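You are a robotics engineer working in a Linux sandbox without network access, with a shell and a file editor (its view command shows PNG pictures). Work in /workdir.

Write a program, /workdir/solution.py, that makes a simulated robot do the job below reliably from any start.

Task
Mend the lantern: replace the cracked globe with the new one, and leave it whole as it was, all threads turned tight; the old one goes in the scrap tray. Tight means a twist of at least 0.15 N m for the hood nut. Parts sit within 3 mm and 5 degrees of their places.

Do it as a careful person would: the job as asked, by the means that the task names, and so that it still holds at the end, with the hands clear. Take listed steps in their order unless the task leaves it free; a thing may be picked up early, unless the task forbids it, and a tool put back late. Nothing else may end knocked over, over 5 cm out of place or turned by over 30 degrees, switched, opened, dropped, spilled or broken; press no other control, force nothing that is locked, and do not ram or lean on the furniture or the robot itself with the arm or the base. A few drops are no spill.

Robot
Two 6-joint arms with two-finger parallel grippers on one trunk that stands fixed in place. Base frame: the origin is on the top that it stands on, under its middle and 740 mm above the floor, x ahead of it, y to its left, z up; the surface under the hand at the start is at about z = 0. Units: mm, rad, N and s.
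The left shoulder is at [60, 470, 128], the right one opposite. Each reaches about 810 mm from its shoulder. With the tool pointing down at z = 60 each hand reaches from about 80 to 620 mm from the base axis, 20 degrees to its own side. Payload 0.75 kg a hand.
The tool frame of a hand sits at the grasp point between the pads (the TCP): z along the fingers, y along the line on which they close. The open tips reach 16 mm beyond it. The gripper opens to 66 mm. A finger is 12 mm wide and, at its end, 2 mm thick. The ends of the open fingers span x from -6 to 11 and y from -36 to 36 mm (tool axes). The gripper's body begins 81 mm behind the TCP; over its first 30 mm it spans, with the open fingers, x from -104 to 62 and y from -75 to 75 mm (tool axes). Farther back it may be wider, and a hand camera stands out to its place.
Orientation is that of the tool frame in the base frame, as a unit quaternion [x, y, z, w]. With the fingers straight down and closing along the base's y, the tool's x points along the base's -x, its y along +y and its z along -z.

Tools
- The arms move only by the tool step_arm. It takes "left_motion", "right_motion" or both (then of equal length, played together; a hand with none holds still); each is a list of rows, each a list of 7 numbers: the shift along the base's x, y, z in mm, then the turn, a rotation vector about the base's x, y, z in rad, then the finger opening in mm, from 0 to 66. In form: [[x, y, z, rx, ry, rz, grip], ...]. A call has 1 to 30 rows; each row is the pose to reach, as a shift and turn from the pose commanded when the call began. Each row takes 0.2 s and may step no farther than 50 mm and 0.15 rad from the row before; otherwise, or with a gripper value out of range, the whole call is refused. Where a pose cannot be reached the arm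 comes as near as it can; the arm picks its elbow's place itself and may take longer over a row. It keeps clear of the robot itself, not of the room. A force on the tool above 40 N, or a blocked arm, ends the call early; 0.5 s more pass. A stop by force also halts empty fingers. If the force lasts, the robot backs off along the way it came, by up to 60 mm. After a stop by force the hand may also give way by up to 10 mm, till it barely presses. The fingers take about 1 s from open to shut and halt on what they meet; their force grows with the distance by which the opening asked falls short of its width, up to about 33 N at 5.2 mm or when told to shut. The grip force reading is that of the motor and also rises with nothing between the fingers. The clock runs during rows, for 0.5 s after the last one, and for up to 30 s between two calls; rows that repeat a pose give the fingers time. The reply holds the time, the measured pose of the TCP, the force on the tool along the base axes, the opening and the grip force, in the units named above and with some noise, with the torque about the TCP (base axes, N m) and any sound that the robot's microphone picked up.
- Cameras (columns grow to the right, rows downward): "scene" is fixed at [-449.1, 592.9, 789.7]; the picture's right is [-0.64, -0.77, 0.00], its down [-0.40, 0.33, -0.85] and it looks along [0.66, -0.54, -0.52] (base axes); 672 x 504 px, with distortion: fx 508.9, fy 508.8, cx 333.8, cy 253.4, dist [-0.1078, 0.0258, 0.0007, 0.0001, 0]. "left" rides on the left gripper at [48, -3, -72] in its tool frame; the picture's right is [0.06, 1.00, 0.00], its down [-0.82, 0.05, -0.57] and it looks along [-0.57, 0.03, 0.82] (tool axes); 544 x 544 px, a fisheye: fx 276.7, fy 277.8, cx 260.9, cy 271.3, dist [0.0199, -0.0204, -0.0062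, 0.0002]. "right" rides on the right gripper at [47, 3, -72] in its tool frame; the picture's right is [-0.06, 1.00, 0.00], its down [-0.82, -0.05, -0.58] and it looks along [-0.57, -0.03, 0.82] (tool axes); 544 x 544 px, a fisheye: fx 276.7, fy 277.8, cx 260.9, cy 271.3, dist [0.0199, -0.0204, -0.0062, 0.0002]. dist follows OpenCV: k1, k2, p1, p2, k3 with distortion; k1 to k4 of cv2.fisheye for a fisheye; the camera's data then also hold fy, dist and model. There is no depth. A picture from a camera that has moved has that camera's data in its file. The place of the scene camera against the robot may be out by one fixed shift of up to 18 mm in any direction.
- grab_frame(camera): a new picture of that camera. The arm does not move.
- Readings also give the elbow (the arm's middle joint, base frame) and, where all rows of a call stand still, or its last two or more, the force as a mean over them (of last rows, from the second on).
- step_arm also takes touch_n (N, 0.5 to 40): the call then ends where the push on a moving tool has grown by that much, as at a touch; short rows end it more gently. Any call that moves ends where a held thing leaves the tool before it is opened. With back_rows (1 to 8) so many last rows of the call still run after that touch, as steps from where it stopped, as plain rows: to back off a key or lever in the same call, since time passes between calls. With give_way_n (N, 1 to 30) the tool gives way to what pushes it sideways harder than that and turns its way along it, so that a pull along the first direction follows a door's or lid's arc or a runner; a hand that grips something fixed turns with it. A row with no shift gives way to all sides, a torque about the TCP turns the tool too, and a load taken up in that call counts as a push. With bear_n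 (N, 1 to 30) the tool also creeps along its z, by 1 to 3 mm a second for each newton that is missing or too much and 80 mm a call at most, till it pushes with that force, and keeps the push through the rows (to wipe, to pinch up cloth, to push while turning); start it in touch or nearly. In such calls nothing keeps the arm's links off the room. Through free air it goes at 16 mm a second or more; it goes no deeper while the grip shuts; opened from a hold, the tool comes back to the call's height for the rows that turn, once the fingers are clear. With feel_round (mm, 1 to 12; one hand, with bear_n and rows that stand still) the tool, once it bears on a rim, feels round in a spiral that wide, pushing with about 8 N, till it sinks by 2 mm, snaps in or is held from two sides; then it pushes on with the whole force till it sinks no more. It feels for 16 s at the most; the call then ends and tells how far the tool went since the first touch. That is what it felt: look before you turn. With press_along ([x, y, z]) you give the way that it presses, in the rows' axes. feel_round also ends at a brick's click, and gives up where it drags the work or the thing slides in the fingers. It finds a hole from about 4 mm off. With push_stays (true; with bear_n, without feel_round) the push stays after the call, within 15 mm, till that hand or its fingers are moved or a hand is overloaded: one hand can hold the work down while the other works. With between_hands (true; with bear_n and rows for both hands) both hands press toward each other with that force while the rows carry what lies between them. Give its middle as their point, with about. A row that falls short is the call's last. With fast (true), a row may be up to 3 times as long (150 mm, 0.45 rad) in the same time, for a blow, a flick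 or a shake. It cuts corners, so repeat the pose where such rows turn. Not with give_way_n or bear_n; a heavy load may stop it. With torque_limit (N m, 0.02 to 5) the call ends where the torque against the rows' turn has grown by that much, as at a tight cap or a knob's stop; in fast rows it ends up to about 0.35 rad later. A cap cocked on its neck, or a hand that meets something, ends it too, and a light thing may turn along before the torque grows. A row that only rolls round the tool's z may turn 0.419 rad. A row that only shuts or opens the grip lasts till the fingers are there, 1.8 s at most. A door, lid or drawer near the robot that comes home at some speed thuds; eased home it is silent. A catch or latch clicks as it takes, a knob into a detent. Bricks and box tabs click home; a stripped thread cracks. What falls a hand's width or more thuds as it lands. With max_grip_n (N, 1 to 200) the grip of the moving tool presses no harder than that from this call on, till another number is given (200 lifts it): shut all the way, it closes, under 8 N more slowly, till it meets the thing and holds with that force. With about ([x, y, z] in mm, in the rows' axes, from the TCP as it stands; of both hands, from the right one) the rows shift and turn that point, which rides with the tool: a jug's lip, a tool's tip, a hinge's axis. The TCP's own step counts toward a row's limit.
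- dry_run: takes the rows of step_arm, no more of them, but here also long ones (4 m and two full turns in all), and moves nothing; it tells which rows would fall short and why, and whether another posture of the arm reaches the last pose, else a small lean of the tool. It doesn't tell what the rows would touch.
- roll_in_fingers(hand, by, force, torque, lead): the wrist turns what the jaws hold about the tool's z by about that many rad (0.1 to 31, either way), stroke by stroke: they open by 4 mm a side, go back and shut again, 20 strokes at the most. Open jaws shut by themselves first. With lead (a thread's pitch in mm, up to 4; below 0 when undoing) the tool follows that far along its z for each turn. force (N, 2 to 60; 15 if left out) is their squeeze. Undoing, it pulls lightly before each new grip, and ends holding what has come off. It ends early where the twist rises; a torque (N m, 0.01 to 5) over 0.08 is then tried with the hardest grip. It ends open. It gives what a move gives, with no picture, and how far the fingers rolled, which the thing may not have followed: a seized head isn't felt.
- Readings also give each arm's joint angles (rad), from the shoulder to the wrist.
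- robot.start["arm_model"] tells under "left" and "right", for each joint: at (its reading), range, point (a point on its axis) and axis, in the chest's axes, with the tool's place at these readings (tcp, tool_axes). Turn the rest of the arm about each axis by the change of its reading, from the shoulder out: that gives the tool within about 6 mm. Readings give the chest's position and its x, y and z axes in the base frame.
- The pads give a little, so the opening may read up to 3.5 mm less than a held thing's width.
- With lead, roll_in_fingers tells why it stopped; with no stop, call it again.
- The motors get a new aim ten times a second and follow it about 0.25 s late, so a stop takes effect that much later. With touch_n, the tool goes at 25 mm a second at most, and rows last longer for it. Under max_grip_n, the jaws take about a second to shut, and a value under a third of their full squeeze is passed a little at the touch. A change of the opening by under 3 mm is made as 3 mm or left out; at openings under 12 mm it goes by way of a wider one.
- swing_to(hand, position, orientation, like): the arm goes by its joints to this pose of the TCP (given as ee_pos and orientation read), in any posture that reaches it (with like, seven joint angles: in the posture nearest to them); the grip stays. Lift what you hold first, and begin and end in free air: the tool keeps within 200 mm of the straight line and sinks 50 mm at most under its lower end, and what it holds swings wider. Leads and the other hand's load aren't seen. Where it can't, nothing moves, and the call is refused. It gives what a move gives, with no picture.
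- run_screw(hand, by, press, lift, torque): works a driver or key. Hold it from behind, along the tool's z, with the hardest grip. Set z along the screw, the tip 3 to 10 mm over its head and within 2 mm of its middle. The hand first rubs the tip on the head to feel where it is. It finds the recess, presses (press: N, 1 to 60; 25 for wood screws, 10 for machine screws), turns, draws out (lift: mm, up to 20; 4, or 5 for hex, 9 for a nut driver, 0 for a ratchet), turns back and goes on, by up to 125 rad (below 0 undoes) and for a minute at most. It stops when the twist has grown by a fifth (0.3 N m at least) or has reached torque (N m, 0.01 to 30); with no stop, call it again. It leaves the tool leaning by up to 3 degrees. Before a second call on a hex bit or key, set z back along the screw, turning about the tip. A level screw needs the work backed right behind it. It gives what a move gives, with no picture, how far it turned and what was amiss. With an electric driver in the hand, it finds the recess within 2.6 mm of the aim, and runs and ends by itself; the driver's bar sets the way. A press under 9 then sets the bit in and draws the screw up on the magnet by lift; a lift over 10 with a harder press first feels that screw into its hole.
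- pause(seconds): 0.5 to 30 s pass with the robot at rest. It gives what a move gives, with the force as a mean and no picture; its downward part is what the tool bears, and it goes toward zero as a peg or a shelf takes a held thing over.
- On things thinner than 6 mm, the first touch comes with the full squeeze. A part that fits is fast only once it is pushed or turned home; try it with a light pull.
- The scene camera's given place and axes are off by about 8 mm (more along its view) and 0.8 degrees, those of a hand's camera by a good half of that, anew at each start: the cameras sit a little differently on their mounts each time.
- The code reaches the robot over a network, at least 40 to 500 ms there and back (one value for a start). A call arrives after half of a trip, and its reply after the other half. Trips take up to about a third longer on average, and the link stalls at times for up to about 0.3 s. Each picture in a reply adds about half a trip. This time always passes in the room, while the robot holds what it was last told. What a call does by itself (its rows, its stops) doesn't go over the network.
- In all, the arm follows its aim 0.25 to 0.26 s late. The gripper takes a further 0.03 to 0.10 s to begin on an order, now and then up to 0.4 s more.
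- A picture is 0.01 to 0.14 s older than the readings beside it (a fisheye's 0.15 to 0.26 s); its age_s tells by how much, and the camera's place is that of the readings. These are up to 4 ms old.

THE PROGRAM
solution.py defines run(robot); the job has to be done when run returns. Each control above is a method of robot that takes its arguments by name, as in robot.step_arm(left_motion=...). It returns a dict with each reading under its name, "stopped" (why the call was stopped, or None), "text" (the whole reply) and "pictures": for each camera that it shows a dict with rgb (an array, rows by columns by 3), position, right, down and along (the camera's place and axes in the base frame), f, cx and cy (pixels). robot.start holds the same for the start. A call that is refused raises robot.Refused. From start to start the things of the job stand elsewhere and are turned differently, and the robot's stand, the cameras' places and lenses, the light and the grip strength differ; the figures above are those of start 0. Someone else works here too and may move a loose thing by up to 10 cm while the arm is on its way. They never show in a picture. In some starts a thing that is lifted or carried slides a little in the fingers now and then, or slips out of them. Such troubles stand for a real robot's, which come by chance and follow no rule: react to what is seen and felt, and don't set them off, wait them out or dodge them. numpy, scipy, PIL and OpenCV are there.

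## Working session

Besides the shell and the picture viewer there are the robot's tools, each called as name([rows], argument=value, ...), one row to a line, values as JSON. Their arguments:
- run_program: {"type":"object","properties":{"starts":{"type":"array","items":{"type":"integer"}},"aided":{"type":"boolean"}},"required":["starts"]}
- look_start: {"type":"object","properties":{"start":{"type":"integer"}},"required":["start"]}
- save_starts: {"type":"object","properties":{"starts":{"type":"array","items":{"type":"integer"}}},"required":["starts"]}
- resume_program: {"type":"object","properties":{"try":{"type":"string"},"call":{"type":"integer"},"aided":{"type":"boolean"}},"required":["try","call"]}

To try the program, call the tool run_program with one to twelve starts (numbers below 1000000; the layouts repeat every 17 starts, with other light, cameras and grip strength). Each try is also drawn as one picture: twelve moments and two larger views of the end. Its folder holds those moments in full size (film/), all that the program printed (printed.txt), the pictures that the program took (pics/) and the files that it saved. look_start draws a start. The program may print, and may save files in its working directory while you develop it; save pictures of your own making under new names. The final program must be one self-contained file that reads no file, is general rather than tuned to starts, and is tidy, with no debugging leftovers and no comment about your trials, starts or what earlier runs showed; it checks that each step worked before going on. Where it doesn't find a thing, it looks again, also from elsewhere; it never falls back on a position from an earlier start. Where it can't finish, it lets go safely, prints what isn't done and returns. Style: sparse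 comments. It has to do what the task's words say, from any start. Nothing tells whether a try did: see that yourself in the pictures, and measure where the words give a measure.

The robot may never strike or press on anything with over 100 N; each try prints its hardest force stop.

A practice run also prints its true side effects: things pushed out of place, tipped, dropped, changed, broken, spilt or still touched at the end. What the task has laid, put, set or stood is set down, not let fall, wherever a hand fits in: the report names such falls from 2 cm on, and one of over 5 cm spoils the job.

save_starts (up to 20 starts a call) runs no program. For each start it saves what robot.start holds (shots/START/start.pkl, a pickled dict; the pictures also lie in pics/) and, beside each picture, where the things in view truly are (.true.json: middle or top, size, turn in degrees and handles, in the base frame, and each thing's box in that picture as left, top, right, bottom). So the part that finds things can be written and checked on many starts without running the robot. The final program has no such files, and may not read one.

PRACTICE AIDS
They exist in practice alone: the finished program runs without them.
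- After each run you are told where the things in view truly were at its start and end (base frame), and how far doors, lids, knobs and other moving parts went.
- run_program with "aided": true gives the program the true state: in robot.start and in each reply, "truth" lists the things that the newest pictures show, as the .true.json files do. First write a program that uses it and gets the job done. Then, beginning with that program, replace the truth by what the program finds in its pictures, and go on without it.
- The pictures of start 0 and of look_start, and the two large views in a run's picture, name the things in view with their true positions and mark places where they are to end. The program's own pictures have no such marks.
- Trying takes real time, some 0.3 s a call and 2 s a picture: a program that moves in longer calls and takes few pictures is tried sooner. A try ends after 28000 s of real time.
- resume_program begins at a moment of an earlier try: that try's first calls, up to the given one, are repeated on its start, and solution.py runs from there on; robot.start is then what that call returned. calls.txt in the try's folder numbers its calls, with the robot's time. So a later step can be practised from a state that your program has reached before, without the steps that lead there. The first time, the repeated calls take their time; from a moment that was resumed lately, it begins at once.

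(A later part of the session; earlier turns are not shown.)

run_program(starts=[3010,3011,3012,3013,3014,3015,3016,3017,3018,3019,3020,3021])

```text
start 3010: the program ran to its end; ended at 849 s after 513 calls; force stops 0; side effects: none; picture: runs/089_start3010/film.png
truly, at the start (base frame, mm): canister lantern middle [266.0, -38.0, 118.0], turned -66.0 degrees; new globe middle [60.0, -262.0, 35.0], turned -72.0 degrees; lantern hood middle [253.0, -44.0, 206.0], turned -66.0 degrees; hood nut middle [253.0, -44.0, 232.0], turned -66.0 degrees; cracked globe middle [253.0, -44.0, 159.0], turned -66.0 degrees; scrap tray top [206.0, 161.0, 4.0], turned -93.0 degrees; leaflet middle [419.0, -385.0, 133.0], turned -82.0 degrees
truly, at the end (base frame, mm): canister lantern middle [270.0, -41.0, 118.0], turned -63.0 degrees; new globe middle [258.0, -48.0, 159.0], turned -94.0 degrees; lantern hood middle [257.0, -48.0, 206.0], turned -83.0 degrees; hood nut middle [257.0, -48.0, 232.0], turned -22.0 degrees; cracked globe middle [205.0, 150.0, 39.0], turned -53.0 degrees; scrap tray top [206.0, 161.0, 4.0], turned -93.0 degrees; leaflet middle [419.0, -385.0, 133.0], turned -82.0 degrees
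Setback: the hood is no longer where it was.
The lantern is mended.

start 3011: the program ran to its end; ended at 853 s after 488 calls; force stops 0; side effects: none; picture: runs/089_start3011/film.png
truly, at the start (base frame, mm): canister lantern middle [280.0, -172.0, 118.0], turned -122.0 degrees; new globe middle [351.0, -337.0, 35.0], turned -78.0 degrees; lantern hood middle [268.0, -164.0, 206.0], turned -122.0 degrees; hood nut middle [268.0, -164.0, 232.0], turned -122.0 degrees; cracked globe middle [268.0, -164.0, 159.0], turned -122.0 degrees; scrap tray top [279.0, 31.0, 4.0], turned -112.0 degrees; leaflet middle [539.0, -449.0, 133.0], turned -83.0 degrees
truly, at the end (base frame, mm): canister lantern middle [286.0, -166.0, 118.0], turned -123.0 degrees; new globe middle [275.0, -159.0, 159.0], turned -52.0 degrees; lantern hood middle [274.0, -158.0, 206.0], turned -121.0 degrees; hood nut middle [274.0, -158.0, 232.0], turned -95.0 degrees; cracked globe middle [276.0, 26.0, 39.0], turned -105.0 degrees; scrap tray top [279.0, 31.0, 4.0], turned -112.0 degrees; leaflet middle [539.0, -449.0, 133.0], turned -83.0 degrees
The lantern is mended.

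start 3012: the program ran to its end; ended at 864 s after 540 calls; force stops 0; side effects: none; picture: runs/089_start3012/film.png
truly, at the start (base frame, mm): canister lantern middle [298.0, -46.0, 118.0], turned -130.0 degrees; new globe middle [354.0, -288.0, 35.0], turned -108.0 degrees; lantern hood middle [288.0, -37.0, 206.0], turned -130.0 degrees; hood nut middle [288.0, -37.0, 232.0], turned -130.0 degrees; cracked globe middle [288.0, -37.0, 159.0], turned -130.0 degrees; scrap tray top [229.0, 198.0, 4.0], turned -95.0 degrees
truly, at the end (base frame, mm): canister lantern middle [301.0, -46.0, 118.0], turned -130.0 degrees; new globe middle [291.0, -38.0, 159.0], turned -87.0 degrees; lantern hood middle [290.0, -37.0, 206.0], turned -127.0 degrees; hood nut middle [291.0, -37.0, 232.0], turned -134.0 degrees; cracked globe middle [221.0, 197.0, 39.0], turned -109.0 degrees; scrap tray top [229.0, 198.0, 4.0], turned -95.0 degrees; leaflet middle [579.0, -417.0, 133.0], turned -74.0 degrees; scrap tray middle [229.0, 198.0, 14.0], turned -95.0 degrees
The lantern is mended.

start 3013: the program ran to its end; ended at 1067 s after 569 calls; force stops 0; side effects: none; picture: runs/089_start3013/film.png
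truly, at the start (base frame, mm): canister lantern middle [315.0, 18.0, 118.0], turned -177.0 degrees; new globe middle [328.0, -231.0, 35.0], turned -55.0 degrees; lantern hood middle [314.0, 32.0, 206.0], turned -177.0 degrees; hood nut middle [314.0, 32.0, 232.0], turned -177.0 degrees; cracked globe middle [314.0, 32.0, 159.0], turned -177.0 degrees; scrap tray top [466.0, 257.0, 4.0], turned -77.0 degrees; scrap tray middle [466.0, 257.0, 14.0], turned -77.0 degrees
truly, at the end (base frame, mm): canister lantern middle [315.0, 18.0, 118.0], turned -176.0 degrees; new globe middle [313.0, 31.0, 159.0], turned -17.0 degrees; lantern hood middle [315.0, 33.0, 206.0], turned 14.0 degrees; hood nut middle [314.0, 32.0, 232.0], turned -147.0 degrees; cracked globe middle [462.0, 255.0, 39.0], turned -142.0 degrees; scrap tray top [466.0, 257.0, 4.0], turned -77.0 degrees; scrap tray middle [466.0, 257.0, 14.0], turned -77.0 degrees
The lantern is mended.

start 3014: the program ran to its end; ended at 1084 s after 602 calls; force stops 0; side effects: none; picture: runs/089_start3014/film.png
truly, at the start (base frame, mm): canister lantern middle [256.0, -134.0, 118.0], turned -68.0 degrees; new globe middle [82.0, -221.0, 35.0], turned -15.0 degrees; lantern hood middle [243.0, -139.0, 206.0], turned -68.0 degrees; hood nut middle [243.0, -139.0, 232.0], turned -68.0 degrees; cracked globe middle [243.0, -139.0, 159.0], turned -68.0 degrees; scrap tray top [287.0, 79.0, 4.0], turned -122.0 degrees; leaflet middle [463.0, -509.0, 133.0], turned -93.0 degrees
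truly, at the end (base frame, mm): canister lantern middle [255.0, -137.0, 118.0], turned -69.0 degrees; new globe middle [242.0, -141.0, 159.0], turned -43.0 degrees; lantern hood middle [241.0, -142.0, 206.0], turned -76.0 degrees; hood nut middle [242.0, -141.0, 232.0], turned -38.0 degrees; cracked globe middle [288.0, 75.0, 39.0], turned -60.0 degrees; scrap tray top [287.0, 79.0, 4.0], turned -122.0 degrees; leaflet middle [463.0, -509.0, 133.0], turned -93.0 degrees
Setback: the hood slipped out of the right hand.
The lantern is mended.

start 3015: the program ran to its end; ended at 845 s after 526 calls; force stops 0; side effects: none; picture: runs/089_start3015/film.png
truly, at the start (base frame, mm): canister lantern middle [252.0, -222.0, 118.0], turned -108.0 degrees; new globe middle [469.0, -336.0, 35.0], turned 136.0 degrees; lantern hood middle [238.0, -218.0, 206.0], turned -108.0 degrees; hood nut middle [238.0, -218.0, 232.0], turned -108.0 degrees; cracked globe middle [238.0, -218.0, 159.0], turned -108.0 degrees; scrap tray top [216.0, 54.0, 4.0], turned -13.0 degrees
truly, at the end (base frame, mm): canister lantern middle [251.0, -222.0, 118.0], turned -105.0 degrees; new globe middle [237.0, -219.0, 159.0], turned 173.0 degrees; lantern hood middle [238.0, -219.0, 206.0], turned -107.0 degrees; hood nut middle [238.0, -219.0, 232.0], turned -69.0 degrees; cracked globe middle [213.0, 51.0, 39.0], turned -86.0 degrees; scrap tray top [216.0, 54.0, 4.0], turned -13.0 degrees
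The lantern is mended.

start 3016: the program ran to its end; ended at 863 s after 473 calls; force stops 0; side effects: none; picture: runs/089_start3016/film.png
truly, at the start (base frame, mm): canister lantern middle [163.0, -158.0, 118.0], turned -119.0 degrees; new globe middle [203.0, -362.0, 35.0], turned 167.0 degrees; lantern hood middle [151.0, -151.0, 206.0], turned -119.0 degrees; hood nut middle [151.0, -151.0, 232.0], turned -119.0 degrees; cracked globe middle [151.0, -151.0, 159.0], turned -119.0 degrees; scrap tray top [167.0, 92.0, 4.0], turned -56.0 degrees; leaflet middle [419.0, -326.0, 133.0], turned -81.0 degrees
truly, at the end (base frame, mm): canister lantern middle [165.0, -159.0, 118.0], turned -121.0 degrees; new globe middle [153.0, -152.0, 159.0], turned -160.0 degrees; lantern hood middle [153.0, -152.0, 206.0], turned -118.0 degrees; hood nut middle [153.0, -152.0, 232.0], turned -102.0 degrees; cracked globe middle [167.0, 84.0, 39.0], turned -112.0 degrees; scrap tray top [167.0, 92.0, 4.0], turned -56.0 degrees; leaflet middle [419.0, -326.0, 133.0], turned -81.0 degrees
The lantern is mended.

start 3017: the program ran to its end; ended at 764 s after 485 calls; force stops 0; side effects: none; picture: runs/089_start3017/film.png
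truly, at the start (base frame, mm): canister lantern middle [183.0, -183.0, 118.0], turned -142.0 degrees; new globe middle [154.0, -340.0, 35.0], turned -6.0 degrees; lantern hood middle [174.0, -172.0, 206.0], turned -142.0 degrees; hood nut middle [174.0, -172.0, 232.0], turned -142.0 degrees; cracked globe middle [174.0, -172.0, 159.0], turned -142.0 degrees; scrap tray top [188.0, 28.0, 4.0], turned -85.0 degrees; leaflet middle [523.0, -407.0, 133.0], turned -96.0 degrees
truly, at the end (base frame, mm): canister lantern middle [184.0, -181.0, 118.0], turned -143.0 degrees; new globe middle [175.0, -170.0, 159.0], turned 6.0 degrees; lantern hood middle [175.0, -171.0, 206.0], turned -137.0 degrees; hood nut middle [175.0, -170.0, 232.0], turned -123.0 degrees; cracked globe middle [186.0, 27.0, 39.0], turned -133.0 degrees; scrap tray top [188.0, 28.0, 4.0], turned -85.0 degrees; leaflet middle [523.0, -407.0, 133.0], turned -96.0 degrees
The lantern is mended.

start 3018: the program ran to its end; ended at 937 s after 493 calls; force stops 0; side effects: none; picture: runs/089_start3018/film.png
truly, at the start (base frame, mm): canister lantern middle [167.0, -98.0, 118.0], turned -115.0 degrees; new globe middle [314.0, -153.0, 35.0], turned 97.0 degrees; lantern hood middle [154.0, -92.0, 206.0], turned -115.0 degrees; hood nut middle [154.0, -92.0, 232.0], turned -115.0 degrees; cracked globe middle [154.0, -92.0, 159.0], turned -115.0 degrees; scrap tray top [282.0, 87.0, 4.0], turned -90.0 degrees; leaflet middle [519.0, -393.0, 133.0], turned -88.0 degrees
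truly, at the end (base frame, mm): canister lantern middle [173.0, -94.0, 118.0], turned -112.0 degrees; new globe middle [160.0, -90.0, 159.0], turned 120.0 degrees; lantern hood middle [160.0, -88.0, 206.0], turned -116.0 degrees; hood nut middle [160.0, -88.0, 232.0], turned -78.0 degrees; cracked globe middle [275.0, 81.0, 39.0], turned -117.0 degrees; scrap tray top [282.0, 87.0, 4.0], turned -90.0 degrees; leaflet middle [519.0, -393.0, 133.0], turned -88.0 degrees
The lantern is mended.

start 3019: the program ran to its end; ended at 830 s after 507 calls; force stops 0; side effects: none; picture: runs/089_start3019/film.png
truly, at the start (base frame, mm): canister lantern middle [225.0, -18.0, 118.0], turned -40.0 degrees; new globe middle [101.0, -208.0, 35.0], turned 32.0 degrees; lantern hood middle [216.0, -29.0, 206.0], turned -40.0 degrees; hood nut middle [216.0, -29.0, 232.0], turned -40.0 degrees; cracked globe middle [216.0, -29.0, 159.0], turned -40.0 degrees; scrap tray top [296.0, 207.0, 4.0], turned -70.0 degrees; leaflet middle [449.0, -378.0, 133.0], turned -89.0 degrees; scrap tray middle [296.0, 207.0, 14.0], turned -70.0 degrees
truly, at the end (base frame, mm): canister lantern middle [226.0, -19.0, 118.0], turned -44.0 degrees; new globe middle [215.0, -29.0, 159.0], turned -2.0 degrees; lantern hood middle [215.0, -29.0, 206.0], turned -46.0 degrees; hood nut middle [216.0, -29.0, 232.0], turned -17.0 degrees; cracked globe middle [289.0, 209.0, 39.0], turned -11.0 degrees; scrap tray top [296.0, 207.0, 4.0], turned -70.0 degrees; leaflet middle [449.0, -378.0, 133.0], turned -89.0 degrees; scrap tray middle [296.0, 207.0, 14.0], turned -70.0 degrees
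Setback: the new globe is no longer where it was.
The lantern is mended.

start 3020: the program ran to its end; ended at 889 s after 559 calls; force stops 0; side effects: none; picture: runs/089_start3020/film.png
truly, at the start (base frame, mm): canister lantern middle [227.0, -193.0, 118.0], turned -13.0 degrees; new globe middle [393.0, -391.0, 35.0], turned 31.0 degrees; lantern hood middle [224.0, -206.0, 206.0], turned -13.0 degrees; hood nut middle [224.0, -206.0, 232.0], turned -13.0 degrees; cracked globe middle [224.0, -206.0, 159.0], turned -13.0 degrees; scrap tray top [158.0, 69.0, 4.0], turned -14.0 degrees; leaflet middle [519.0, -138.0, 133.0], turned -49.0 degrees
truly, at the end (base frame, mm): canister lantern middle [235.0, -189.0, 118.0], turned -18.0 degrees; new globe middle [231.0, -203.0, 159.0], turned 67.0 degrees; lantern hood middle [231.0, -202.0, 206.0], turned -21.0 degrees; hood nut middle [231.0, -202.0, 232.0], turned 5.0 degrees; cracked globe middle [157.0, 62.0, 39.0], turned 13.0 degrees; scrap tray top [158.0, 69.0, 4.0], turned -14.0 degrees
The lantern is mended.

start 3021: the program ran to its end; ended at 1172 s after 673 calls; force stops 0; side effects: none; picture: runs/089_start3021/film.png
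truly, at the start (base frame, mm): canister lantern middle [260.0, -66.0, 118.0], turned -137.0 degrees; new globe middle [308.0, -259.0, 35.0], turned -139.0 degrees; lantern hood middle [251.0, -55.0, 206.0], turned -137.0 degrees; hood nut middle [251.0, -55.0, 232.0], turned -137.0 degrees; cracked globe middle [251.0, -55.0, 159.0], turned -137.0 degrees; scrap tray top [255.0, 149.0, 4.0], turned -95.0 degrees; leaflet middle [498.0, -394.0, 133.0], turned -89.0 degrees
truly, at the end (base frame, mm): canister lantern middle [259.0, -64.0, 118.0], turned -139.0 degrees; new globe middle [250.0, -54.0, 159.0], turned -118.0 degrees; lantern hood middle [250.0, -54.0, 206.0], turned -135.0 degrees; hood nut middle [250.0, -54.0, 232.0], turned -55.0 degrees; cracked globe middle [251.0, 138.0, 39.0], turned -141.0 degrees; scrap tray top [255.0, 149.0, 4.0], turned -95.0 degrees; leaflet middle [498.0, -394.0, 133.0], turned -89.0 degrees
Setback: the cracked globe slipped out of the left hand.
Setback: the nut slipped out of the right hand.
Setback: the nut is no longer where it was.
Setback: the nut slipped out of the right hand.
The lantern is mended.
```

```bash
cd /workdir && python3 - <<'E'
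import cv2,numpy as np,glob
rows=[]
for s in (3013,3021):
    f=cv2.imread(sorted(glob.glob(f'runs/089_start{s}/film/*.png'))[-1]); p=cv2.imread(sorted(glob.glob(f'runs/089_start{s}/pics/*.png'))[-1])
    rows.append(np.hstack([cv2.resize(f,(600,450)),cv2.resize(p,(450,450))]))
cv2.imwrite('view/a.png',np.vstack(rows))
E
grep -lE "slipped|left the tool" runs/08[69]_*/printed.txt; grep -hE "slipped|left the tool" runs/08[69]_*/printed.txt | cut -c1-70; cmp solution.py runs/089_start3021/solution.py && cmp solution.py runs/086_start1195/solution.py && echo identical
```

```text
runs/086_start1189/printed.txt
runs/086_start1194/printed.txt
runs/086_start1195/printed.txt
runs/089_start3014/printed.txt
runs/089_start3021/printed.txt
Setback: the cracked globe slipped out of the right hand.
Setback: the left wrist was stopped: stopped in row 7 (left hand): the
Setback: the hood slipped out of the right hand.
Setback: the hood slipped out of the right hand.
Setback: the cracked globe slipped out of the left hand.
Setback: the nut slipped out of the right hand.
Setback: the nut slipped out of the right hand.
identical
```

View /workdir/view/a.png

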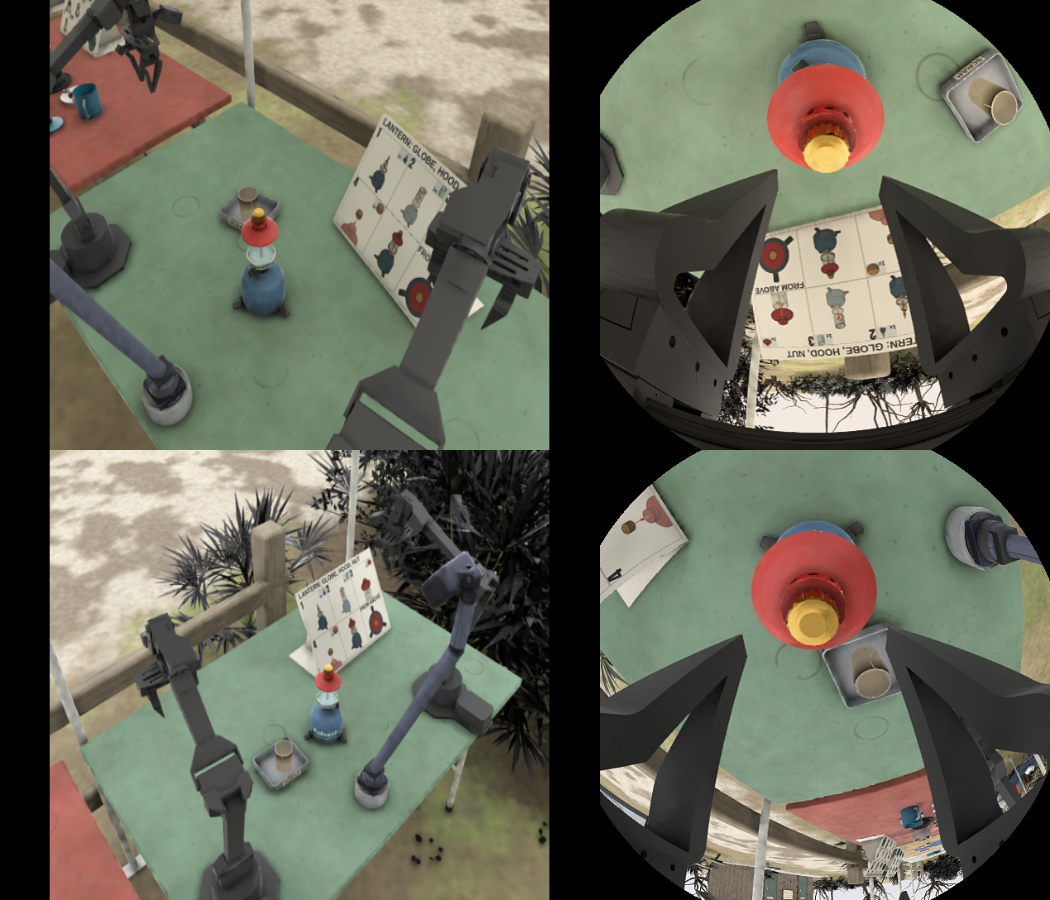

